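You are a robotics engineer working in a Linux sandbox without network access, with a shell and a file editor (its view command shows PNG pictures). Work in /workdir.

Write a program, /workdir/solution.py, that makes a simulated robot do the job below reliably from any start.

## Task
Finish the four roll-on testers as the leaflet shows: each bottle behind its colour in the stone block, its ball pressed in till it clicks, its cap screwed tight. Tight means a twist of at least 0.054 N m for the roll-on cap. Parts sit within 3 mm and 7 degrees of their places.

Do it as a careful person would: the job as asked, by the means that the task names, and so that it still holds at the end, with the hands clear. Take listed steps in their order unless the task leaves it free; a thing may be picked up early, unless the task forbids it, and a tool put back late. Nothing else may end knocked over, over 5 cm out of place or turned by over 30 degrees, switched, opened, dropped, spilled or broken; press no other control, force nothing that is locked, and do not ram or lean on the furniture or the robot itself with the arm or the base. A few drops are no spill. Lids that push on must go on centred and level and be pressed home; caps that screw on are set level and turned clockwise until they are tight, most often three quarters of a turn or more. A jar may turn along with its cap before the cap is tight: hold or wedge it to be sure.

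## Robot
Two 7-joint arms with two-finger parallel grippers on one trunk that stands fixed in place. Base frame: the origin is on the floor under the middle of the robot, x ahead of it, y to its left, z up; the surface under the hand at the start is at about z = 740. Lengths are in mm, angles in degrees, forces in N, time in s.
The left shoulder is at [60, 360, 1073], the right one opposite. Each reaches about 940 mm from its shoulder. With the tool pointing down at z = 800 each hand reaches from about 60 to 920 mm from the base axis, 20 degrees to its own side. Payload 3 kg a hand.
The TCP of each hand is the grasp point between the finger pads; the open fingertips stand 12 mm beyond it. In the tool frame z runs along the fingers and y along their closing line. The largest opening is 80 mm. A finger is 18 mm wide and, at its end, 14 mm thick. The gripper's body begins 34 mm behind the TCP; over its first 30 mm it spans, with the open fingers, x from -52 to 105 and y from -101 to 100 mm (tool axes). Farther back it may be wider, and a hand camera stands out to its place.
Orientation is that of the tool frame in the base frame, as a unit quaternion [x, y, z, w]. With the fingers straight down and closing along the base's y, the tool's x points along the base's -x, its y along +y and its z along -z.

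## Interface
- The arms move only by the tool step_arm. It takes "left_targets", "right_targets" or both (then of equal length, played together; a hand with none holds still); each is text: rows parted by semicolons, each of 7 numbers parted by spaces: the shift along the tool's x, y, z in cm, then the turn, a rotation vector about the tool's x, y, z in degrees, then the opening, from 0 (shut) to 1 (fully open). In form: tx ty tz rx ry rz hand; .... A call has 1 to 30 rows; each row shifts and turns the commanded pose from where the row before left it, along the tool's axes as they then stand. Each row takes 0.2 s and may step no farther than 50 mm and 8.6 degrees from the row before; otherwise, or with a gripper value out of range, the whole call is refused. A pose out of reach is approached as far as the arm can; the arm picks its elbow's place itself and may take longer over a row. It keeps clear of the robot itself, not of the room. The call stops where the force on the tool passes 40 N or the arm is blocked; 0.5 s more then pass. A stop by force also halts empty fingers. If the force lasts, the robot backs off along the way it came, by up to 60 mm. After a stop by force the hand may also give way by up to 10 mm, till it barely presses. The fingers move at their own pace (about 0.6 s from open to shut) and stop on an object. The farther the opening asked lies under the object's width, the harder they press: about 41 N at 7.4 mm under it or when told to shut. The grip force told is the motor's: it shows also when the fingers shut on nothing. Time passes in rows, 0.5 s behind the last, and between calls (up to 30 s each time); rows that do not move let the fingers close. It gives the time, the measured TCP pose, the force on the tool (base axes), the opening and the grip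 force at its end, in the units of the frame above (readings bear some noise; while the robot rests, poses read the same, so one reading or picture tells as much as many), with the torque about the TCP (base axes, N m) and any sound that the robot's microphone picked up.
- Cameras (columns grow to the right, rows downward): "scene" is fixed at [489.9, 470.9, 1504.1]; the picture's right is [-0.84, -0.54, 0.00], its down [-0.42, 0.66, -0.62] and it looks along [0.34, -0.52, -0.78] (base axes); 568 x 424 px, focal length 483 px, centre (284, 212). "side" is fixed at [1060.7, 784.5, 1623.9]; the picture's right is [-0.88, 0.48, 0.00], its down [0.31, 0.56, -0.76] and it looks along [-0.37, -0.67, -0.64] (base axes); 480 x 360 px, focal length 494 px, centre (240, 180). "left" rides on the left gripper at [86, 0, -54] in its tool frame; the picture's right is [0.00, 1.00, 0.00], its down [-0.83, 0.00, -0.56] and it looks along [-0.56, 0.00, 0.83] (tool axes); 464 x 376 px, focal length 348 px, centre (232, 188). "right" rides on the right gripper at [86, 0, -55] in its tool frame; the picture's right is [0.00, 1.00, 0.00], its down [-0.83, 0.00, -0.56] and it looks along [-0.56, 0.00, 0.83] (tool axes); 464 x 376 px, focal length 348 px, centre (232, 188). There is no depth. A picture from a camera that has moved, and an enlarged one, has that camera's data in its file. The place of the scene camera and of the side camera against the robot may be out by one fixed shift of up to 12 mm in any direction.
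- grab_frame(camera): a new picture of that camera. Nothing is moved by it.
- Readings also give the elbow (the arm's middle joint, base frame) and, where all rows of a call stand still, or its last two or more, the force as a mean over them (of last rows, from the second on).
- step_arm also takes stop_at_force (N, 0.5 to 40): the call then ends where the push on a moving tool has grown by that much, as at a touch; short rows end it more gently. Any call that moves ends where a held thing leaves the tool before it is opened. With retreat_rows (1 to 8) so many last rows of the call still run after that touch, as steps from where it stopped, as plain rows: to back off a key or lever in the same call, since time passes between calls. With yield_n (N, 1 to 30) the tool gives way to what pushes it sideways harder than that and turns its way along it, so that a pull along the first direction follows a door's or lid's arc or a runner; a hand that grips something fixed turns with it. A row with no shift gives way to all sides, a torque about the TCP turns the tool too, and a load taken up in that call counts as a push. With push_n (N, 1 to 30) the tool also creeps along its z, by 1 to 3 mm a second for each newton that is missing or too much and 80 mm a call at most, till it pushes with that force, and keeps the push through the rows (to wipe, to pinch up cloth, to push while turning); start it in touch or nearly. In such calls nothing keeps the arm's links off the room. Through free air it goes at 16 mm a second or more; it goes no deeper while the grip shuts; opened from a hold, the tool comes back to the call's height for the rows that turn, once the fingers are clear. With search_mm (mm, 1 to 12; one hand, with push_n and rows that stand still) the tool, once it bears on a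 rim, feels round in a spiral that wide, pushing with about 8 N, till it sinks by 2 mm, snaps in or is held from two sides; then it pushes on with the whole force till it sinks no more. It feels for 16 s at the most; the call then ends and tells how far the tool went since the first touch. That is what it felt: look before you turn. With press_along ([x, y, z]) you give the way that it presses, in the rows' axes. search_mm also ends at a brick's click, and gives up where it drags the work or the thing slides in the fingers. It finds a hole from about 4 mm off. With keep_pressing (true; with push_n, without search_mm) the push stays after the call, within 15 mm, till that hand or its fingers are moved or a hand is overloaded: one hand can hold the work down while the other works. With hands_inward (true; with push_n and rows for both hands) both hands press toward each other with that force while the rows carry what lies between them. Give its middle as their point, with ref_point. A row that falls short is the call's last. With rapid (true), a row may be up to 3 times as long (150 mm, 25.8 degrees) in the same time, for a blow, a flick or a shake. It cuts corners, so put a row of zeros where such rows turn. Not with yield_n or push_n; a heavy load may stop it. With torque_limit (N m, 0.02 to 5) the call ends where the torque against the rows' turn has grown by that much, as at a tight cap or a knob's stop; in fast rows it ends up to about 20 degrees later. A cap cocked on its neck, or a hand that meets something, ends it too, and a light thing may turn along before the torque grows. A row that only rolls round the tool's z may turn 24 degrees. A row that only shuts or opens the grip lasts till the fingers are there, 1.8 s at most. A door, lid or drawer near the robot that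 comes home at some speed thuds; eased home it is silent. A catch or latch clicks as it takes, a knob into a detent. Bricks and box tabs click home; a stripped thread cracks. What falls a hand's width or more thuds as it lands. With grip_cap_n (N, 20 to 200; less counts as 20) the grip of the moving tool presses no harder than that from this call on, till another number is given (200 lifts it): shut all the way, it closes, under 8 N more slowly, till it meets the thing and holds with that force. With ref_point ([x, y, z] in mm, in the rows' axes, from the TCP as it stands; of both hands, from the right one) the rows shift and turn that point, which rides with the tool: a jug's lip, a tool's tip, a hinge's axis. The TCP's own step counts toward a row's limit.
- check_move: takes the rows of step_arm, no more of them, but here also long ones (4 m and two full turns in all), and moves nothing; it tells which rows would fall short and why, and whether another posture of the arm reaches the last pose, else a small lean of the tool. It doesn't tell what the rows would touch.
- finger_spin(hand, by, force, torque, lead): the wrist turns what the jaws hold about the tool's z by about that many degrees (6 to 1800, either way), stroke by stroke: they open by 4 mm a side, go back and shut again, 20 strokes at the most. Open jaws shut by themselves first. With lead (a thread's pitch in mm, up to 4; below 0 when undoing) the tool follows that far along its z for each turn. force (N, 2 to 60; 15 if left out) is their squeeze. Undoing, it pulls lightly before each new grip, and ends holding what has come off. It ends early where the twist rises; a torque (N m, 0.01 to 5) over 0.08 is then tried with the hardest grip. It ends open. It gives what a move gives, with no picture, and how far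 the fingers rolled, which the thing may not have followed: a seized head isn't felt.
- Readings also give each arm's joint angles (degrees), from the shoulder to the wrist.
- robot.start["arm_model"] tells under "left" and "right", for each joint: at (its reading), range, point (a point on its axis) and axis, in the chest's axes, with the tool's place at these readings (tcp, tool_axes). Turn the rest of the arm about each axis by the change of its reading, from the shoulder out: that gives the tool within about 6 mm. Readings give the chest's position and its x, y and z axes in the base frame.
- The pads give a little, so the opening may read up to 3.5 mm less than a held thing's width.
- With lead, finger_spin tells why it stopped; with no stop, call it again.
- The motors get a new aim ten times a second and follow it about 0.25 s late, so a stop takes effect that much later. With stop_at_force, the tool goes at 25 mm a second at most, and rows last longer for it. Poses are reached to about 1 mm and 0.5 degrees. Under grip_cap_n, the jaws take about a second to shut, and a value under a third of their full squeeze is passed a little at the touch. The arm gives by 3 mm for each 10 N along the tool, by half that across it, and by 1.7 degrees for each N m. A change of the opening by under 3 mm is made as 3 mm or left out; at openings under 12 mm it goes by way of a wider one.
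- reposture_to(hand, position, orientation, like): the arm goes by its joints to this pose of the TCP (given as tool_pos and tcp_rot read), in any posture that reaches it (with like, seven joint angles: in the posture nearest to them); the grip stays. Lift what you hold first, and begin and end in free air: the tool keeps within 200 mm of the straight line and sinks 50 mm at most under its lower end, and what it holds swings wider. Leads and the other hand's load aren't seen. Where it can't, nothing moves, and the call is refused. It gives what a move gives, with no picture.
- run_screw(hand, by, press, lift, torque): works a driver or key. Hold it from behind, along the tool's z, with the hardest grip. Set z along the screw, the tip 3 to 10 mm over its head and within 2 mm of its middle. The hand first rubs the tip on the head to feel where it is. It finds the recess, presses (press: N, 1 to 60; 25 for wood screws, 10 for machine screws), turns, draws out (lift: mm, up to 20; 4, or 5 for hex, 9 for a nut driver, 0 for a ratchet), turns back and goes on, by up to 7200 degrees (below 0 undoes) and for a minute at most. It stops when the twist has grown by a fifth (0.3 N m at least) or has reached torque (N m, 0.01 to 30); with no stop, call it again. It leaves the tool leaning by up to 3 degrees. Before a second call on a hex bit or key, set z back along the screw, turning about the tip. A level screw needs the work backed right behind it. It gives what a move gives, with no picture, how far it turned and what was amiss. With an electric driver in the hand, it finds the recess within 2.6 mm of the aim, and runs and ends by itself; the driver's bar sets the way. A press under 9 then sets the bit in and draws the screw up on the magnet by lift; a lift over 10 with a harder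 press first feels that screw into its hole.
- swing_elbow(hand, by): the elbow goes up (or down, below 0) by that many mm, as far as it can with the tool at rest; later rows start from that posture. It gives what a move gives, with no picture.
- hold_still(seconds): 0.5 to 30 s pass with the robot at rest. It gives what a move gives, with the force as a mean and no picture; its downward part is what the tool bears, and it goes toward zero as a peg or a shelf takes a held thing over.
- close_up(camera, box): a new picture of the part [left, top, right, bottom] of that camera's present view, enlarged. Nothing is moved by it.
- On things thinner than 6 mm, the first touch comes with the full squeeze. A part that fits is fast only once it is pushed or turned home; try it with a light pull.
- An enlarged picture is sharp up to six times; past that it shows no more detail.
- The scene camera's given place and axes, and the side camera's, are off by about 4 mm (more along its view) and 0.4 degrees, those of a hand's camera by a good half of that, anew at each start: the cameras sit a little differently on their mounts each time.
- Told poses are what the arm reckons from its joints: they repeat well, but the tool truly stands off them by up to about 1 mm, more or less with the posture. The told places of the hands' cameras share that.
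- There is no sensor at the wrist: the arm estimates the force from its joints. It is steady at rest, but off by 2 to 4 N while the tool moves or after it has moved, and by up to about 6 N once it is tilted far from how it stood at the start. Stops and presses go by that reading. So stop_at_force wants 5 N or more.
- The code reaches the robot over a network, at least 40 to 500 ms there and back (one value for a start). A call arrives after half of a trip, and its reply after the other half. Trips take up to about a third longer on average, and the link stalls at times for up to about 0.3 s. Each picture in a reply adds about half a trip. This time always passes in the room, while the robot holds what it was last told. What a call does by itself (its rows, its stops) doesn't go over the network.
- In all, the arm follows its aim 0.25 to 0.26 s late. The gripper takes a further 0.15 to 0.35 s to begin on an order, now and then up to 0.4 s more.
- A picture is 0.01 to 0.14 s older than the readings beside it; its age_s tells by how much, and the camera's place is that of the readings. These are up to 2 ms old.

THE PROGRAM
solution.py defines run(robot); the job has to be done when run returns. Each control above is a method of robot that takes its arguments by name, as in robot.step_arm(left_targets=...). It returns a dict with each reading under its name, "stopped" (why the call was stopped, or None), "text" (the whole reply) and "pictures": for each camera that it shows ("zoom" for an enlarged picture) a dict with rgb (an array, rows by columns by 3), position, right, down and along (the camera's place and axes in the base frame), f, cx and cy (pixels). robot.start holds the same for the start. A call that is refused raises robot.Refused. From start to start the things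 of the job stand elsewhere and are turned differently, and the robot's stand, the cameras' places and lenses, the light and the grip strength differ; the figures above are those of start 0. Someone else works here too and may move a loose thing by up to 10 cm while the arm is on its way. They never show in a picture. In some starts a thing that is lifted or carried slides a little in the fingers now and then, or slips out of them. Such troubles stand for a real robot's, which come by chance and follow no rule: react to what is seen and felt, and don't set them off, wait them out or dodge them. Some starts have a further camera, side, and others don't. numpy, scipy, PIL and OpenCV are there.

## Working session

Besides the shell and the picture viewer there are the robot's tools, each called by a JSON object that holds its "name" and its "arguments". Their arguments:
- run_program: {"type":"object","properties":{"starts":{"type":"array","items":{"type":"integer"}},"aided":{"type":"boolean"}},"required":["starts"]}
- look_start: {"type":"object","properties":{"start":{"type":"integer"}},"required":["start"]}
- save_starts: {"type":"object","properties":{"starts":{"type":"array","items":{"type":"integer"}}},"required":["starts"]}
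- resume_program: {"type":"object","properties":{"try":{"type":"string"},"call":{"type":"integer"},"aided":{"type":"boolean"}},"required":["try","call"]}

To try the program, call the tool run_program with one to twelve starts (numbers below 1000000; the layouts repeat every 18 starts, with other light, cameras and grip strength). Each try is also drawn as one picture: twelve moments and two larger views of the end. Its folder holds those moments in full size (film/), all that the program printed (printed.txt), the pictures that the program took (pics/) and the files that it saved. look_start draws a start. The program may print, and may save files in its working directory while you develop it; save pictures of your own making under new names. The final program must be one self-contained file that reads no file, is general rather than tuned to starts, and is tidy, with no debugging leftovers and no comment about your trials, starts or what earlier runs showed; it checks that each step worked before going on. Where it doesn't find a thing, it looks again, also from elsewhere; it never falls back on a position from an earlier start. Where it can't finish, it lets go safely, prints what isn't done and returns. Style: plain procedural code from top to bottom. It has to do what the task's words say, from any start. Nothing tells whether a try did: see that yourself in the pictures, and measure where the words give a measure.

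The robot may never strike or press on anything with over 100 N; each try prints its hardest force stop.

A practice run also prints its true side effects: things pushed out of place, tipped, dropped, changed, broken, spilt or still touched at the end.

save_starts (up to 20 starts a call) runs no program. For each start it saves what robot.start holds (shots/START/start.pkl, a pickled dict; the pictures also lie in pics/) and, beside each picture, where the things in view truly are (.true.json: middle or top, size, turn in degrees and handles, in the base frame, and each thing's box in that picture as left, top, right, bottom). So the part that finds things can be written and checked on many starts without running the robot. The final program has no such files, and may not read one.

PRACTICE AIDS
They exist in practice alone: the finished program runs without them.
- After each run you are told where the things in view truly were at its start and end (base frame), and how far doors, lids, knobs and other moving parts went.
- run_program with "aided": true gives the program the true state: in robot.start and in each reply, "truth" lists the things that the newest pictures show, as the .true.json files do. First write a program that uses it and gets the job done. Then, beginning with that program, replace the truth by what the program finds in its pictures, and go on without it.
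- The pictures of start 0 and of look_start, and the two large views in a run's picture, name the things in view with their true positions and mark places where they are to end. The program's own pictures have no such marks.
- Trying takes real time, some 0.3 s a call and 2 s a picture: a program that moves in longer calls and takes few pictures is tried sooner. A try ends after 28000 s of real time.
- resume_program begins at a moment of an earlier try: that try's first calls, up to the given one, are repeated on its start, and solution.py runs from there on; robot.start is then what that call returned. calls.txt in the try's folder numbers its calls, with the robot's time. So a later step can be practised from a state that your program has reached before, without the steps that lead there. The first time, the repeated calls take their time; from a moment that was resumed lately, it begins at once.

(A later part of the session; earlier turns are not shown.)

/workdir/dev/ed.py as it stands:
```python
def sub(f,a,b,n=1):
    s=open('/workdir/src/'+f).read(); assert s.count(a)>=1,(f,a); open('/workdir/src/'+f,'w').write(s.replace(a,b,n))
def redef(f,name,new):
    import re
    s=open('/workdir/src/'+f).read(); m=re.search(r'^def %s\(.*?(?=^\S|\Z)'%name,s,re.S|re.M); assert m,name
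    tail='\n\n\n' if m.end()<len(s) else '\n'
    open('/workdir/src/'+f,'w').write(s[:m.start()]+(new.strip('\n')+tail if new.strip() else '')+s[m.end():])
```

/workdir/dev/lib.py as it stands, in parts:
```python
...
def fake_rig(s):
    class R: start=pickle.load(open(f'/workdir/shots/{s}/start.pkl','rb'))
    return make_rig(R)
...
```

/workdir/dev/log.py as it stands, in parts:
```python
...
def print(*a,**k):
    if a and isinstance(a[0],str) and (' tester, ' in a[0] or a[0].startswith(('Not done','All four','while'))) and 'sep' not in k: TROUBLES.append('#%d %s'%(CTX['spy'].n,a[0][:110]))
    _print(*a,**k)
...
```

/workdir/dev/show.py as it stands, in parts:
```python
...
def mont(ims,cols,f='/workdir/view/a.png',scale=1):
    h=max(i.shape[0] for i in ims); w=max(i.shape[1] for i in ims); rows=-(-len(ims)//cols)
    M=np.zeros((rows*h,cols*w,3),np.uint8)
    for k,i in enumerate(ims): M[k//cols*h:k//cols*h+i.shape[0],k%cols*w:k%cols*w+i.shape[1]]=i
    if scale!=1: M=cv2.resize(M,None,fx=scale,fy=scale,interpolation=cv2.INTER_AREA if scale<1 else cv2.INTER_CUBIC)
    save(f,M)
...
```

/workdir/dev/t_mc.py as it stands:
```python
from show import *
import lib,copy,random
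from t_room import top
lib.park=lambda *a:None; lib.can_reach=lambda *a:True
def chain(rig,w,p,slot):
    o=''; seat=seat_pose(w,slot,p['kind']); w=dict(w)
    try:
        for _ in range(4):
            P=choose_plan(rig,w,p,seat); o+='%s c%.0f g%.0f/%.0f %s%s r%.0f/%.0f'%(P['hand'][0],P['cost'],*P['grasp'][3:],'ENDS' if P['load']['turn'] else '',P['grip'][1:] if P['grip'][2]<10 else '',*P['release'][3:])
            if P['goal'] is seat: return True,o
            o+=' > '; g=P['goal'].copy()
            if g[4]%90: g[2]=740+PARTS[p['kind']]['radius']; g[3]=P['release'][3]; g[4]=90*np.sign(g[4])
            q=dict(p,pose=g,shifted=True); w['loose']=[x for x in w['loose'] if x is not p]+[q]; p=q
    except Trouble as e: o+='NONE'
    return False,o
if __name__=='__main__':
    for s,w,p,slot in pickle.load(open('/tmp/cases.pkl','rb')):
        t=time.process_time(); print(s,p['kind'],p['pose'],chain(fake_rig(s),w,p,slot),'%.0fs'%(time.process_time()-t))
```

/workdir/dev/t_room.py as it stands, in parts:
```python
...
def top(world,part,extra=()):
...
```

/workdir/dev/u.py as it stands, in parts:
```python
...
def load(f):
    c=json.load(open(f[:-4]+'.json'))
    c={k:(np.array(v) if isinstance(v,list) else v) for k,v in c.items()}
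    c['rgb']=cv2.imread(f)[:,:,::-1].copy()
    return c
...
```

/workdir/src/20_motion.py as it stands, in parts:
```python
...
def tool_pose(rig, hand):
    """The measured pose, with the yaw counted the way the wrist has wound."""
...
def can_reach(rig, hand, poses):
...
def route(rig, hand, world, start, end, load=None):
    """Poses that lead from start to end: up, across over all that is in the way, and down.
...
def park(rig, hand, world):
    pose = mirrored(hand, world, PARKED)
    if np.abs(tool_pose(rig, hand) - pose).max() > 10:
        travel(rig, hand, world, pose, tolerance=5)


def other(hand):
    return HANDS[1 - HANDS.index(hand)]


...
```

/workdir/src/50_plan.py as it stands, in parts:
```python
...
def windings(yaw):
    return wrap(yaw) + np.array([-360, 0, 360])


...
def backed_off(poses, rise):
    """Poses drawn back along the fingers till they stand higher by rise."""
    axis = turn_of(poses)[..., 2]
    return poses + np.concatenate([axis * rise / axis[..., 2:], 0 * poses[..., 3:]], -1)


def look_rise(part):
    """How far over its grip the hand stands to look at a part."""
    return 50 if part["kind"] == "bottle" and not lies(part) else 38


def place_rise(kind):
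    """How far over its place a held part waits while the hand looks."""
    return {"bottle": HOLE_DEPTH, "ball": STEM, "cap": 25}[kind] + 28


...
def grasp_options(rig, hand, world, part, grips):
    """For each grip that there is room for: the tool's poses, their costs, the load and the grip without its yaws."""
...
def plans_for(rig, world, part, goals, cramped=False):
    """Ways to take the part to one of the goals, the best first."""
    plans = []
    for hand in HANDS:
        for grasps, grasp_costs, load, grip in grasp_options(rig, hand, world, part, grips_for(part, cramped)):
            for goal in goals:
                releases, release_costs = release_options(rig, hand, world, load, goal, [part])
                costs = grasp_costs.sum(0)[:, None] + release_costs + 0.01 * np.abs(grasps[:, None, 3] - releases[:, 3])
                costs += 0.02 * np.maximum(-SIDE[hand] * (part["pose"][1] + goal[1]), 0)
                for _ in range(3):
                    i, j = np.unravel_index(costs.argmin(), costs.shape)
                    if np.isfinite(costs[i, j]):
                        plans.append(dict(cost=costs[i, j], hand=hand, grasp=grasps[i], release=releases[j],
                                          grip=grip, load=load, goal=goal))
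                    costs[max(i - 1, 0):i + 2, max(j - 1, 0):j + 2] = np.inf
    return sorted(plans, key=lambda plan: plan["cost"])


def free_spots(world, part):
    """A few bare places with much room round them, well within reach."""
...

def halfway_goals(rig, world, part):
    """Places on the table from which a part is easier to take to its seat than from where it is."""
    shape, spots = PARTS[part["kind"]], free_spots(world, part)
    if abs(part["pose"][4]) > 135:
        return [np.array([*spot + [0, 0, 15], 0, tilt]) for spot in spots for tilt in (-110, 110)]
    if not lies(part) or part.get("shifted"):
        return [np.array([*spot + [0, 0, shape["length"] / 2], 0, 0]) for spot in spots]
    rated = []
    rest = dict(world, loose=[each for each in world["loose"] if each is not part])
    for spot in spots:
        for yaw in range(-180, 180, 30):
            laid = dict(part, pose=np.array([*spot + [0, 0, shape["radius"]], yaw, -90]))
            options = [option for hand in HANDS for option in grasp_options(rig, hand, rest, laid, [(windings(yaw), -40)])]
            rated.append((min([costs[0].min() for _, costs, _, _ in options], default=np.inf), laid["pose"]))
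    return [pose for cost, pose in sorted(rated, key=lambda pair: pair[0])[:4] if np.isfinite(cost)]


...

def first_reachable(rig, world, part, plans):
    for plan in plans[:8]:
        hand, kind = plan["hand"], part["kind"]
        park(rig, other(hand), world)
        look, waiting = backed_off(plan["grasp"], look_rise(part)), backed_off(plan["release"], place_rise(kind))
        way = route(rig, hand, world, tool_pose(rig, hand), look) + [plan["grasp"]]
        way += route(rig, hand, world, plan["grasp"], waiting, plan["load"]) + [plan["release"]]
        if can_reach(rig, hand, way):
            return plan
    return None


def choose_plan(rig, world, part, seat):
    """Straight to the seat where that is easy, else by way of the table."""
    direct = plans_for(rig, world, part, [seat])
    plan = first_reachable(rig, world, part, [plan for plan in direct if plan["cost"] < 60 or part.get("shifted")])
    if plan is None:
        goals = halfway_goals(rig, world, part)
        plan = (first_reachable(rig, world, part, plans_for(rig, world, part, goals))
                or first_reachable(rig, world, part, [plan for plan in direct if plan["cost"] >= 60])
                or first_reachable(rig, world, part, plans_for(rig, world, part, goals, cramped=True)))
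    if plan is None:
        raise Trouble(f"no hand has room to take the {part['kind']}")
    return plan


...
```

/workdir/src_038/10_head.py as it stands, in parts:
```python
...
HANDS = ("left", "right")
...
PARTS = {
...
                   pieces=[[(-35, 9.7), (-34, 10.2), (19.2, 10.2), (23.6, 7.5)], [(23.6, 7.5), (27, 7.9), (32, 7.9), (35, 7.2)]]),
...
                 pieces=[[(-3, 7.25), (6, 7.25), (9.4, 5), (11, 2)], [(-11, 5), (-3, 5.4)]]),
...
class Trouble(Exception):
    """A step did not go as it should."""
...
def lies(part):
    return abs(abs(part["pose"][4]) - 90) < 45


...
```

```bash
cd /workdir/dev && python3 - <<'EOF'
from ed import *
redef('50_plan.py','halfway_goals','''
def turning_goals(world, part):
    """Places on the table for turning a part on its way: from its head onto its side, or from there onto its foot."""
    if abs(part["pose"][4]) > 135:
        return [np.array([*spot + [0, 0, 15], 0, tilt]) for spot in free_spots(world, part) for tilt in (-110, 110)]
    if lies(part) and part.get("shifted"):
        return [np.array([*spot + [0, 0, PARTS[part["kind"]]["length"] / 2], 0, 0]) for spot in free_spots(world, part)]
    return []


def roomy_goals(rig, world, part):
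    """Places on the table where a part, standing or lying as it does now, is easier to take."""
    shape, spots = PARTS[part["kind"]], free_spots(world, part)
    if not lies(part):
        return [np.array([*spot + [0, 0, shape["length"] / 2], 0, round(part["pose"][4])]) for spot in spots]
    rated = []
    rest = dict(world, loose=[each for each in world["loose"] if each is not part])
    for spot in spots:
        for yaw in range(-180, 180, 30):
            laid = dict(part, pose=np.array([*spot + [0, 0, shape["radius"]], yaw, -90]))
            options = [option for hand in HANDS for option in grasp_options(rig, hand, rest, laid, [(windings(yaw), -40)])]
            rated.append((min([costs[0].min() for _, costs, _, _ in options], default=np.inf), laid["pose"]))
    return [pose for cost, pose in sorted(rated, key=lambda pair: pair[0])[:4] if np.isfinite(cost)]
''')
redef('50_plan.py','choose_plan','''
def plan_lists(rig, world, part, seat):
    """Lists of plans in the order of liking: straight to the seat where that is easy, else by way of the table."""
    direct = plans_for(rig, world, part, [seat])
    yield [plan for plan in direct if plan["cost"] < 60 or part.get("shifted")]
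    yield plans_for(rig, world, part, turning_goals(world, part))
    goals = roomy_goals(rig, world, part)
    yield plans_for(rig, world, part, goals)
    yield [plan for plan in direct if plan["cost"] >= 60]
    yield plans_for(rig, world, part, goals, cramped=True)


def choose_plan(rig, world, part, seat):
    """The best plan that the arm can follow."""
    for plans in plan_lists(rig, world, part, seat):
        for plan in plans[:8]:
            hand, kind = plan["hand"], part["kind"]
            park(rig, other(hand), world)
            look, waiting = backed_off(plan["grasp"], look_rise(part)), backed_off(plan["release"], place_rise(kind))
            way = route(rig, hand, world, tool_pose(rig, hand), look) + [plan["grasp"]]
            way += route(rig, hand, world, plan["grasp"], waiting, plan["load"]) + [plan["release"]]
            if can_reach(rig, hand, way):
                return plan
    raise Trouble(f"no hand has room to take the {part['kind']}")
''')
redef('50_plan.py','first_reachable','')
sub('50_plan.py','''    plans = []
    for hand in HANDS:
        for grasps''','''    plans = []
    for hand in HANDS if goals else ():
        for grasps''')
EOF
cat > t_mc3.py <<'EOF'
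from t_mc import *
B=pickle.load(open('/tmp/bad1.pkl','rb'))+pickle.load(open('/tmp/bad2.pkl','rb')); ims=[]
for s,w,p,slot in B:
    ok,o=chain(fake_rig(s),w,p,slot); print(s,p['kind'],p['pose'],ok,o)
    if not ok: ims.append(top(w,p))
mont(ims,3,scale=0.8)
EOF
export OMP_NUM_THREADS=1 OPENBLAS_NUM_THREADS=1; python3 t_plan2.py $(seq 0 17) > /tmp/p2.txt & python3 t_mc3.py; wait; cat /tmp/p2.txt | cut -c1-170
```

```text
16 ball [707.81 -62.17 751.     0.   180.  ] True l c13 g-210/-8  r-165/-8 > l c27 g60/24  r0/-46 > r c50 g180/-35  r-30/55
7 ball [635.73 -78.08 751.     0.   180.  ] True r c58 g75/24  r75/-46 > r c4 g75/0  r180/0 > r c28 g0/-35  r-15/55
11 cap [521.67  -7.56 750.5   43.78 -90.  ] False NONE
4 cap [679.16 -37.55 750.5   47.18 -90.  ] False NONE
16 ball [637.75 -63.17 747.   110.63 -90.  ] False NONE
16 ball [704.76 -26.35 751.    -0.   180.  ] True r c33 g135/0  r60/0 > l c26 g60/24  r0/-46 > r c44 g180/-40  r-45/50
6 cap [631.09 -72.49 754.5    0.     0.  ] False NONE
1 ball [ 671.12 -124.09  747.    182.9   -90.  ] False NONE
13 cap [675.54  32.97 750.5   20.27 -90.  ] False NONE
start 0 block [747. -18. 163.] leaflet False
    r c10 g75/16 r15/16  ARC r 90/16
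    r c3 g15/8 r15/8  ARC r 90/8
    l c6 g-34/10 r-30/10 > l c49 g-30/-45 r-45/45 || r c46 g146/-50 r15/40  ARC r 90/8
    l c31 g-116/-40 r0/50 || r c57 g64/-25 r-30/65  ARC r 90/8
start 1 block [611.  34.  65.] leaflet True
    r c3 g30/8 r45/8  ARC l 225/8
    r c8 g135/8 r30/8  ARC l 75/8
    r c20 g-6/20 r-30/20 > l c59 g-30/-45 r-90/45 || l c10 g-6/10 r-180/10 > l c51 g0/-50 r-90/40  ARC l 75/8
    r c57 g-62/-35 r-45/55 || r c6 g118/-10 r30/-10 > r c48 g30/-45 r-60/45  ARC l 75/8
start 2 block [659. -34.  10.] leaflet False
    r c5 g105/8 r30/8  ARC r 225/8
    r c4 g30/8 r45/8  ARC l 75/8
    r c4 g15/8 r45/8  ARC l 75/8
    r c5 g99/10 r30/10 > r c57 g30/-40 r105/50 || r c7 g99/10 r180/10 > r c58 g0/-40 r105/50  ARC l 75/8
start 3 block [572.   5.   4.] leaflet True
    r c8 g135/8 r30/8  ARC l 225/8
    r c7 g135/8 r150/8  ARC l 75/8
    r c5 g0/8 r-30/8  ARC l 75/8
    r c7 g70/10 r180/10 > r c43 g0/-50 r135/40 || r c59 g70/-45 r120/45  ARC l 90/8
start 4 block [642.  69. -63.] leaflet True
    l c3 g-30/8 r-30/8  ARC l 225/16
    l c4 g-45/8 r-30/8  ARC l 90/8
    r c4 g30/8 r90/8  ARC l 90/8
    r c43 g88/25 r-60/-65 || r c44 g88/-30 r105/60  ARC l 90/8
start 5 block [572.  31. 159.] leaflet False
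    l c5 g-150/8 r-45/8  ARC l 225/8
    r c4 g-45/8 r-45/8  ARC l 75/8
    r c4 g-45/8 r-45/8  ARC l 75/8
    r c31 g160/-35 r-30/55 || r c37 g160/25 r135/-65  ARC r 105/8
start 6 block [588.  26. -68.] leaflet True
    r c4 g60/8 r75/8  ARC l 225/8
    r c5 g105/8 r90/8  ARC l 75/8
    l c5 g-106/-10 r-30/-10 > l c73 g-30/-40 r30/50 || r c5 g74/-10 r0/-10 > r c45 g0/-50 r75/40  ARC l 75/8
    r c33 g3/-45 r105/45 || l c48 g-177/-40 r60/50  ARC l 105/8
start 7 block [599.  65. -20.] leaflet True
    l c3 g-30/8 r-30/8  ARC l 225/-8
    l c8 g-30/8 r15/8  ARC l 75/8
    r c5 g-30/8 r15/8  ARC l 75/8
    r c41 g95/-35 r105/55 || r c8 g95/-10 r210/-10 > r c37 g30/-40 r105/50  ARC r 90/8
start 8 block [ 642.   87. -142.] leaflet True
    l c4 g-60/8 r0/8  ARC l 225/8
    r c3 g15/8 r15/8  ARC r 75/8
    r c3 g15/8 r15/8  ARC r 75/8
    r c17 g-21/15 r0/15 > r c31 g0/-45 r0/45 || l c33 g-201/-35 r45/55  ARC l 105/8
start 9 block [652.  71. -77.] leaflet True
    l c3 g-30/8 r-45/8  ARC l 225/8
    l c3 g-45/8 r-45/8  ARC l 90/8
    r c4 g60/8 r75/8  ARC l 90/8
    r c4 g30/8 r75/8  ARC l 90/8
start 10 block [ 538.  113. -154.] leaflet False
    l c6 g-210/8 r-180/8  ARC l 225/8
    r c3 g0/8 r0/8  ARC l 75/8
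    r c4 g30/8 r0/8  ARC l 75/8
    r c42 g-67/-30 r-30/60 || l c41 g-67/25 r-105/-65  ARC l 90/8
start 11 block [566.  32. 160.] leaflet True
    r c4 g60/8 r15/8  ARC l 225/8
    r c5 g45/8 r15/8  ARC l 75/8
    r c4 g15/8 r15/8  ARC l 75/8
    r c3 g15/8 r0/8  ARC r 75/8
start 12 block [695. 102.  -4.] leaflet True
    l c3 g-30/8 r-30/8  ARC l 225/8
    r c4 g30/8 r30/8  ARC l 75/8
    l c5 g-45/8 r30/8  ARC l 75/8
    r c6 g-9/-10 r0/-10 > r c68 g0/-40 r90/50 || r c8 g171/10 r60/10 > r c68 g60/-40 r90/50  ARC l 90/8
start 13 block [579.  17.  40.] leaflet True
    r c3 g45/8 r45/8  ARC r 225/8
    r c5 g30/8 r75/8  ARC r 75/8
    r c5 g45/8 r75/8  ARC l 75/8
    l c28 g37/-15 r0/-15 > l c30 g0/-35 r-135/55 || l c75 g37/-25 r-180/-25 > r c58 g0/-45 r135/45  ARC l 90/-8
start 14 block [739.  43. 168.] leaflet False
    r c12 g45/16 r30/16  ARC l 90/16
    r c4 g60/8 r15/8  ARC l 75/8
    r c3 g15/8 r15/8  ARC r 75/8
    r c31 g-36/-20 r0/-20 > r c28 g0/-35 r0/55 || r c59 g-36/-25 r180/-25 > r c28 g0/-35 r0/55  ARC r 90/8
start 15 block [635.  52. -17.] leaflet True
    r c3 g15/8 r15/8  ARC l 225/8
    l c4 g-18/-10 r0/-10 > l c53 g0/-50 r-165/40 || r c6 g162/-10 r30/-10 > r c49 g30/-50 r135/40  ARC l 90/8
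    l c6 g-88/-10 r0/-10 > l c69 g0/-50 r15/40 || r c6 g92/-10 r30/-10 > r c51 g30/-50 r135/40  ARC r 90/8
    r c6 g160/-10 r30/-10 > r c36 g30/-45 r120/45 || r c36 g-20/-45 r120/45  ARC r 90/8
start 16 block [ 636.   21. -123.] leaflet True
    r c3 g30/8 r30/8  ARC l 225/8
    r c3 g30/8 r30/8  ARC l 90/8
    r c7 g79/10 r150/10 > l c49 g-30/-45 r30/45 || r c8 g79/10 r-30/10 > l c49 g-30/-45 r30/45  ARC l 90/8
    r c7 g38/10 r180/10 > r c34 g0/-45 r105/45 || r c4 g38/10 r30/10 > r c34 g30/-45 r105/45  ARC l 90/8
start 17 block [ 606.  -25. -100.] leaflet True
    r c3 g30/8 r45/8  ARC r 210/8
    r c4 g15/8 r45/8  ARC l 75/8
    l c9 g-82/10 r-180/10 > l c48 g0/-45 r45/45 || l c9 g-82/10 r0/10 > l c48 g0/-45 r45/45  ARC l 75/8
    r c41 g-53/-40 r120/50 || l c45 g-53/25 r-135/-65  ARC l 75/8
```

View /workdir/view/a.png

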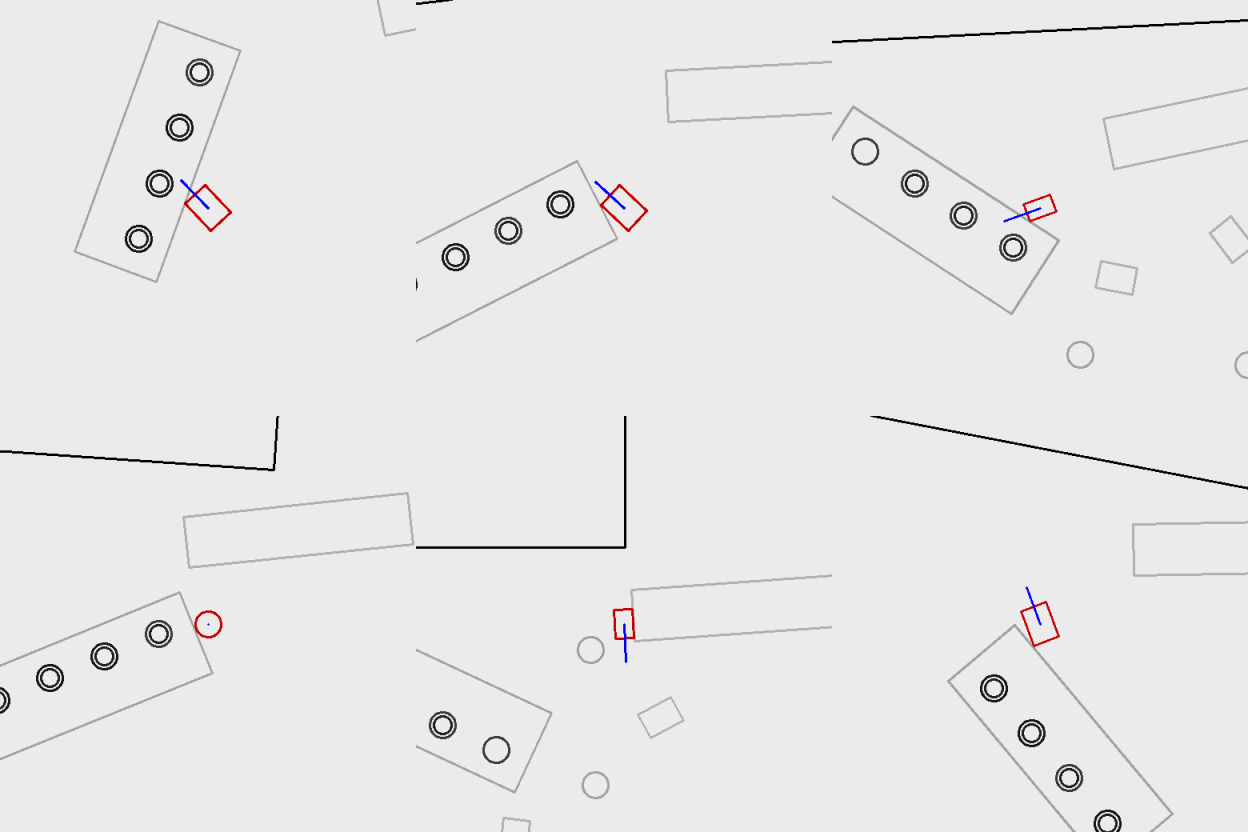

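```bash
cd /workdir; wc -l src/*.py; cat src/10_head.py src/20_motion.py
```

```text
   93 src/10_head.py
  309 src/20_motion.py
  410 src/30_vision.py
  119 src/40_survey.py
  257 src/50_plan.py
  455 src/60_skills.py
   35 src/70_run.py
 1678 total
"""Finishes four roll-on testers: bottles into the stone block, balls pressed in, caps screwed tight.

Lengths are in mm, angles in degrees, forces in N. A pose is (x, y, z, yaw, tilt) in the base frame.
A part's pose gives its middle; its tilt is 0 when it stands and 90 or -90 when it lies.
A tool's pose gives its TCP; its tilt is 0 when the fingers point straight down, and the tilt turns it
about the fingers' closing line.
"""
import cv2
import numpy as np
from scipy.optimize import least_squares
from scipy.spatial.transform import Rotation

HANDS = ("left", "right")
SIDE = {"left": 1, "right": -1}
UP = np.array([0, 0, 1, 0, 0])
FINGERS_DOWN = np.diag([-1.0, 1.0, -1.0])

# The block's and the holder's poses give the middles of their tops, the leaflet's that of its front foot.
COLOURS = ("purple", "green", "orange", "pink")
BLOCK_SIZE = (192, 68, 28)
HOLES = np.array([[x, 10, 0] for x in (-69, -23, 23, 69)], float)
HOLE_RADIUS, HOLE_DEPTH = 10.3, 18
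PATCH_Y, PATCH_SIZE = -19.5, (37.5, 20)
HOLDER_SIZE = (176, 40, 22)
SOCKETS = np.array([[x, 0, 0] for x in (-67.5, -22.5, 22.5, 67.5)], float)
LEAFLET_WIDTH, LEAFLET_DEPTH, LEAFLET_HEIGHT, LEAFLET_SLOPE = 420, 193, 265, 1.88

# Each part is round. pieces: its convex pieces, as (height over its middle, radius);
# grip: the height of the TCP over its middle; slide: how far it can sink in the fingers and still be held;
# seat: the height of its middle over the block when it is home; bands: lines round it, as (height, radius).
PARTS = {
    "bottle": dict(length=70, radius=10, grip=14, slide=24, seat=17, bands=[(-19.1, 10.1), (18.6, 10.1)],
                   pieces=[[(-35, 9.7), (-34, 10.2), (19.2, 10.2), (23.6, 7.5)], [(23.6, 7.5), (27, 7.9), (32, 7.9), (35, 7.2)]]),
    "ball": dict(length=22, radius=7, grip=11.3, slide=9, seat=55.5, bands=[(9.4, 4.3)],
                 pieces=[[(-3, 7.25), (6, 7.25), (9.4, 5), (11, 2)], [(-11, 5), (-3, 5.4)]]),
    "cap": dict(length=29, radius=10.5, grip=10.5, slide=12, seat=56, bands=[(-14.3, 10.3), (13.5, 10.2), (14.3, 9.4)],
                pieces=[[(-14.3, 10.3), (13.5, 10.3), (14.3, 9.4)]]),
}
STEM = 8
THREAD_TURN, THREAD_RISE = 720, 6
AREA = ((330, 960), (-520, 470))


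class Trouble(Exception):
    """A step did not go as it should."""


def turn_of(pose):
    """Rotation matrices of one pose or of an array of poses."""
    pose = np.asarray(pose, float)
    yaw, tilt = np.radians(pose[..., 3]), np.radians(pose[..., 4])
    cy, sy, ct, st = np.cos(yaw), np.sin(yaw), np.cos(tilt), np.sin(tilt)
    rows = [cy * ct, -sy, -cy * st, sy * ct, cy, -sy * st, st, 0 * st, ct]
    return np.stack(rows, -1).reshape(*pose.shape[:-1], 3, 3)


def to_base(pose, points):
    """Points given in the frame of a pose (or of each of many poses), in the base frame."""
    pose = np.asarray(pose, float)
    return np.atleast_2d(points) @ np.swapaxes(turn_of(pose), -1, -2) + pose[..., None, :3]


def to_frame(pose, points):
    return (points - pose[:3]) @ turn_of(pose)


def lies(part):
    return abs(abs(part["pose"][4]) - 90) < 45


def wrap(angle):
    return (angle + 180) % 360 - 180


def bearing(vector):
    return np.degrees(np.arctan2(vector[..., 1], vector[..., 0]))


def elevation(vector):
    return np.degrees(np.arctan2(vector[..., 2], np.hypot(vector[..., 0], vector[..., 1])))


def apart(one, other):
    """Distance as seen from above."""
    return np.hypot(one[..., 0] - other[..., 0], one[..., 1] - other[..., 1])


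def batches(poses):
    return np.array_split(poses, len(poses) // 2000 + 1)


def grid(*axes):
    return np.stack(np.meshgrid(*axes, indexing="ij"), -1).reshape(-1, len(axes)).astype(float)
# ---------------------------------------------------------------- moving the arms

def make_rig(robot):
    start = robot.start
    chest, axes = np.array(start["chest position"]), np.array(start["chest axes"])
    return dict(robot=robot, reply=start,
                shoulder={hand: chest + start["arm_model"][hand]["point"][0] @ axes for hand in HANDS},
                opening={hand: 80.0 for hand in HANDS},
                mount={hand: np.zeros(6) for hand in HANDS},
                tint={hand: None for hand in HANDS},
                load={hand: None for hand in HANDS},
                clicked=False, shunned=[])


def reading(rig, hand, name):
    return np.array(rig["reply"][f"{hand}_{name}"])


def tool_pose(rig, hand):
    """The measured pose, with the yaw counted the way the wrist has wound."""
    position = reading(rig, hand, "tool_pos")
    turn = Rotation.from_quat(reading(rig, hand, "tcp_rot")).as_matrix() @ FINGERS_DOWN
    wound = bearing(position - rig["shoulder"][hand]) + SIDE[hand] * reading(rig, hand, "joint angles")[6]
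    yaw = wound + wrap(np.degrees(np.arctan2(-turn[0, 1], turn[1, 1])) - wound)
    return np.array([*position, yaw, np.degrees(np.arctan2(turn[2, 0], turn[2, 2]))])


def between(start, poses, step, turn):
    """Poses from start through the given ones, at most step and turn from each other."""
    path = []
    for pose in poses:
        gap = pose - start
        count = int(np.ceil(max(np.linalg.norm(gap[:3]) / step, np.hypot(*gap[3:]) / turn)))
        path += [start + gap * (k + 1) / count for k in range(count)]
        start = pose
    return np.array(path or [start])


def rows_along(rig, hand, path):
    """The rows that take the tool from where it stands along a path."""
    position = reading(rig, hand, "tool_pos")
    facing = Rotation.from_quat(reading(rig, hand, "tcp_rot")).as_matrix()
    rows = []
    for pose in path:
        turn = turn_of(pose) @ FINGERS_DOWN
        rows.append([*(pose[:3] - position) @ facing / 10,
                     *Rotation.from_matrix(facing.T @ turn).as_rotvec(degrees=True)])
        position, facing = pose[:3], turn
    return rows


def as_targets(rig, hand, rows):
    opening = rig["opening"][hand] / 80
    return {f"{hand}_targets": ";".join(" ".join(f"{value:.4f}" for value in (*row, opening)) for row in rows)}


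def play(rig, hand, rows, **options):
    """Plays rows; gives the reason if they were stopped."""
    for first in range(0, len(rows), 30):
        rig["reply"] = rig["robot"].step_arm(**as_targets(rig, hand, rows[first:first + 30]), **options)
        rig["clicked"] |= any(sound in str(rig["reply"].get("heard")) for sound in ("snap", "click"))
        if rig["reply"]["stopped"]:
            break
    return rig["reply"]["stopped"]


def still(count):
    return [[0] * 6] * count


def move(rig, hand, poses, tolerance=0.8, **options):
    """Goes through the poses in free air and makes sure of the last one."""
    for _ in range(3):
        path = between(tool_pose(rig, hand), poses, 45, 8)
        stopped = play(rig, hand, rows_along(rig, hand, path) + still(1), **options)
        if stopped:
            raise Trouble(f"the {hand} arm was stopped: {stopped}")
        miss = tool_pose(rig, hand) - poses[-1]
        off, turned = np.linalg.norm(miss[:3]), np.hypot(*miss[3:])
        if off < tolerance and turned < tolerance:
            return
        if off > 20 or turned > 6:
            break
        poses = poses[-1:]
    if off > 2.5 or turned > 2:
        raise Trouble(f"the {hand} arm fell short by {off:.0f} mm and {turned:.0f} degrees")


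def rows_up(rig, hand, rise, step):
    """Rows that go straight up (or down, below 0), whatever small error the pose has."""
    count = int(np.ceil(abs(rise) / step))
    upward = Rotation.from_quat(reading(rig, hand, "tcp_rot")).inv().apply([0, 0, rise / count / 10])
    return [[*upward, 0, 0, 0]] * count


def set_opening(rig, hand, opening):
    """Opens or shuts the fingers; gives the opening that they reach."""
    rig["opening"][hand] = float(opening)
    play(rig, hand, still(3))
    return reading(rig, hand, "opening")


def can_reach(rig, hand, poses):
    start = tool_pose(rig, hand)
    for step, turn in ((100, 20), (200, 40), (400, 80)):
        path = between(start, poses, step, turn)
        if len(path) <= 30:
            break
    try:
        verdict = rig["robot"].check_move(**as_targets(rig, hand, rows_along(rig, hand, path)))
    except rig["robot"].Refused:
        return False
    return not verdict.get(f"{hand} hand would fall short")


# ---------------------------------------------------------------- keeping clear of things

def box_points(xs, ys, zs, spacing):
    """Points on the faces of a box."""
    axes = [np.linspace(low, high, int(np.ceil((high - low) / spacing)) + 1) for low, high in (xs, ys, zs)]
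    points = grid(*axes)
    return points[((points == points.min(0)) | (points == points.max(0))).any(1)]


FAR = 40.0
PARKED = (420, 350, 320, -45, 0)
CAMERA = np.array([86, 0, -54])
WRIST = box_points((-1, 1), (-1, 1), (-1, 1), 0.5)
WRIST *= 65 / np.linalg.norm(WRIST, axis=1, keepdims=True)


def hand_points(opening):
    """Points on the fingers, and on the rest of the hand with its camera and wrist, in the tool frame."""
    finger = np.vstack([box_points((-9, 9), (0, 14), (-9, 12), 6), box_points((-10, 10), (0, 20), (-22, -14), 7),
                        box_points((-10, 10), (0, 26), (-34, -26), 7)]) + [0, opening / 2, 0]
    rest = [box_points((-22, 22), (-101, 101), (-50, -34), 11), box_points((-32, 32), (-101, 101), (-115, -60), 22),
            box_points((-52, -28), (-15, 15), (-85, -47), 12), box_points((72, 114), (-18, 18), (-90, -48), 11),
            box_points((40, 72), (-8, 8), (-115, -80), 16), box_points((-55, 55), (-95, 95), (-160, -120), 28),
            box_points((-50, 50), (-50, 50), (-260, -180), 33)]
    return np.vstack([finger, finger * [1, -1, 1]]), np.vstack(rest)


def ring_points(rings, count):
    angles = np.linspace(0, 2 * np.pi, count, endpoint=False)
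    return np.array([[r * np.cos(a), r * np.sin(a), s] for s, r in rings for a in angles])


def prism(pose, half_x, half_y, radius, top, slope=0.0):
    """An obstacle: a rounded rectangle on the table, raised to a top that may rise along its y."""
    return dict(pose=np.array([*pose[:2], 0, pose[3], 0]), half=(half_x, half_y), radius=radius, top=top, slope=slope)


def part_prism(part):
    length, radius, pose = PARTS[part["kind"]]["length"], PARTS[part["kind"]]["radius"], part["pose"]
    if abs(abs(pose[4]) - 90) > 45:
        return prism(pose, 0, 0, radius, pose[2] + length / 2)
    return prism(pose, length / 2, radius, 0, pose[2] + radius)


def obstacles(world, but=()):
    """All that stands on the table, without the parts in but. What lies beside the searched area counts as taken."""
    found = [part_prism(part) for part in world["loose"] + fitted_parts(world)
             if not any(apart(part["pose"], other["pose"]) < 6 for other in but)]
    for name, size in (("block", BLOCK_SIZE), ("holder", HOLDER_SIZE)):
        if world[name] is not None:
            found.append(prism(world[name], size[0] / 2, size[1] / 2, 0, world[name][2]))
    found += [prism([650, limit + np.sign(limit) * 100, 0, 0], 400, 100, 0, world["table"] + 110) for limit in AREA[1]]
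    if world["leaflet"] is not None:
        middle = [*to_base(world["leaflet"], [0, LEAFLET_DEPTH / 2, 0])[0], *world["leaflet"][3:]]
        found.append(prism(middle, LEAFLET_WIDTH / 2, LEAFLET_DEPTH / 2, 0, world["table"] + LEAFLET_HEIGHT,
                           LEAFLET_SLOPE))
    return found


def distance_to(thing, table, points):
    """For each set of points, the least distance to an obstacle, as far as FAR."""
    low, high = points.min((0, 1)), points.max((0, 1))
    span = np.hypot(*thing["half"]) + thing["radius"] + FAR
    if thing["top"] + FAR < low[2] or apart(np.clip(thing["pose"][:3], low, high), thing["pose"]) > span:
        return np.full(len(points), FAR)
    local = to_frame(thing["pose"], points)
    beside = np.hypot(*[np.maximum(np.abs(local[..., k]) - thing["half"][k], 0) for k in (0, 1)]) - thing["radius"]
    above = local[..., 2] - thing["top"]
    if thing["slope"]:
        face = table + thing["slope"] * (local[..., 1] + thing["half"][1])
        above = np.maximum(above, (local[..., 2] - face) / np.hypot(1, thing["slope"]))
    return np.minimum(np.hypot(np.maximum(beside, 0), np.maximum(above, 0)).min(1), FAR)


def clearances(rig, hand, world, poses, opening, but=(), load=None):
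    """How far the hand, with what it holds, stays from the table and each obstacle (columns) at each pose (rows)."""
    poses = np.atleast_2d(poses)
    fingers, rest = [to_base(poses, points @ FINGERS_DOWN) for points in hand_points(opening)]
    rest = np.concatenate([rest, wrist_point(rig, hand, poses)[:, None] + WRIST], 1)
    if load is not None:
        rest = np.concatenate([rest, to_base(held_pose(poses, load), ring_points(sum(PARTS[load["kind"]]["pieces"], []), 12))], 1)
    gaps = [np.minimum(distance_to(thing, world["table"], fingers), distance_to(thing, world["table"], rest) * 0.7)
            for thing in obstacles(world, but)]
    return np.column_stack(gaps + [(rest[..., 2].min(1) - world["table"]) * 0.7])


def wrist_point(rig, hand, poses):
    """Where the forearm ends: behind the tool, and off its axis toward the shoulder."""
    axis = turn_of(poses)[..., 2]
    behind = poses[..., :3] + 207 * axis
    inward = rig["shoulder"][hand] - behind
    inward -= axis * (inward * axis).sum(-1, keepdims=True)
    return behind + 88 * inward / np.linalg.norm(inward, axis=-1, keepdims=True)


def elbow_side(rig, hand, poses):
    """About how far the elbow stands out to its side. It follows a hand that leans outward, or outward and back."""
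    ahead = poses[..., :3] - rig["shoulder"][hand]
    lean = np.radians(poses[..., 3] + 180 * (poses[..., 4] > 0) - bearing(ahead))
    swing = np.clip(3 * SIDE[hand] * np.sin(lean), 0, 1) * (180 - 72 * np.cos(lean))
    return SIDE[hand] * (poses[..., 1] - ahead[..., 1] * 2 / 3) + swing * np.abs(np.sin(np.radians(poses[..., 4])))


def slack(rig, hand, poses):
    """How far each pose lies inside the arm's reach, the wrist's winding and the room; below 0, it lies outside."""
    wrist = wrist_point(rig, hand, poses)
    stretch = np.linalg.norm(wrist - rig["shoulder"][hand], axis=-1)
    wound = SIDE[hand] * (poses[..., 3] - bearing(poses[..., :3] - rig["shoulder"][hand]))
    return np.min([715 - stretch, stretch - 280 - 3 * np.abs(poses[..., 4]), 3 * (105 - wound), 3 * (wound + 195),
                   480 - np.abs(wrist[..., 1]), 440 - elbow_side(rig, hand, poses)], 0)


def is_far(start, end):
    return apart(start, end) > 60 or np.abs(end - start)[3:].max() > 30


def route(rig, hand, world, start, end, load=None):
    """Poses that lead from start to end: up, across over all that is in the way, and down.

    A much tilted tool is set upright for a long way, on which it would swing the elbow."""
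    opening = load["width"] if load else max(rig["opening"][hand], 40)
    sag = 0.7 * PARTS[load["kind"]]["slide"] if load else 0
    for level in np.arange(world["table"] + 110, world["table"] + 420, 20):
        corners = [pose + UP * max(level - pose[2], 0) for pose in (start, start, end, end)]
        for corner in corners[1:3]:
            if is_far(start, end) and abs(corner[4]) > 25 and slack(rig, hand, corner * [1, 1, 1, 1, 0]) > 0:
                corner[4] = 0
        way = between(corners[0], corners, 15, 8) - UP * sag
        if clearances(rig, hand, world, way, opening, load=load).min() > 12:
            break
    return corners + [end]


def straighten(rig, hand, pose):
    """If the elbow has wandered sideways, toward a wall perhaps, brings it back with the tool over this free pose."""
    joints = reading(rig, hand, "joint angles")
    if -5 < joints[2] < 20 or joints[5] < 20:
        return
    move(rig, hand, [pose + UP * 30], tolerance=5)
    like = reading(rig, hand, "joint angles")
    like[[0, 2]] += 1.5 * (like[2] - 6) * np.array([1, -1])
    try:
        rig["reply"] = rig["robot"].reposture_to(hand=hand, position=rig["reply"][f"{hand}_tool_pos"],
                                                 orientation=rig["reply"][f"{hand}_tcp_rot"], like=like.tolist())
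    except rig["robot"].Refused:
        rig["reply"] = rig["robot"].swing_elbow(hand=hand, by=100)


def travel(rig, hand, world, pose, tolerance=0.8):
    """Takes the hand to a pose over all that is in the way, with the elbow set right before the tool tilts."""
    start, load = tool_pose(rig, hand), rig["load"][hand]
    if is_far(start, pose):
        up, leaving, arriving, over, _ = route(rig, hand, world, start, pose, load)
        if leaving[4] != up[4]:
            move(rig, hand, [up, leaving], tolerance=5)
        straighten(rig, hand, leaving)
        if arriving[4] != over[4]:
            move(rig, hand, [leaving, arriving], tolerance=5)
            straighten(rig, hand, arriving)
    move(rig, hand, route(rig, hand, world, tool_pose(rig, hand), pose, load), tolerance=tolerance)


def mirrored(hand, world, pose):
    """A pose given for the left hand and over the table, for either hand."""
    return np.array(pose, float) * [1, SIDE[hand], 1, SIDE[hand], 1] + UP * world["table"]


def park(rig, hand, world):
    pose = mirrored(hand, world, PARKED)
    if np.abs(tool_pose(rig, hand) - pose).max() > 10:
        travel(rig, hand, world, pose, tolerance=5)


def other(hand):
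    return HANDS[1 - HANDS.index(hand)]


def held_pose(tool, load):
    """The pose of a held part. A load keeps the part's middle, turn and tilt as seen from the tool's pose.

    A part held by its ends (with a turn) only rolls when the tool tilts."""
    tool = np.asarray(tool, float)
    middle = to_base(tool, load["offset"])[..., 0, :]
    return np.concatenate([middle, tool[..., 3:] * [1, not load["turn"]] + [load["turn"], load["tilt"]]], -1)


def seat_pose(world, slot, kind):
    """Where a part sits when it is home."""
    return np.array([*to_base(world["block"], HOLES[slot] + [0, 0, PARTS[kind]["seat"]])[0], 0, 0])


def fitted_parts(world):
    return [dict(kind=kind, colour=COLOURS[slot], pose=seat_pose(world, slot, kind) + UP * rise)
            for slot, stack in enumerate(world["stacks"]) for kind, rise in stack.items()]
```

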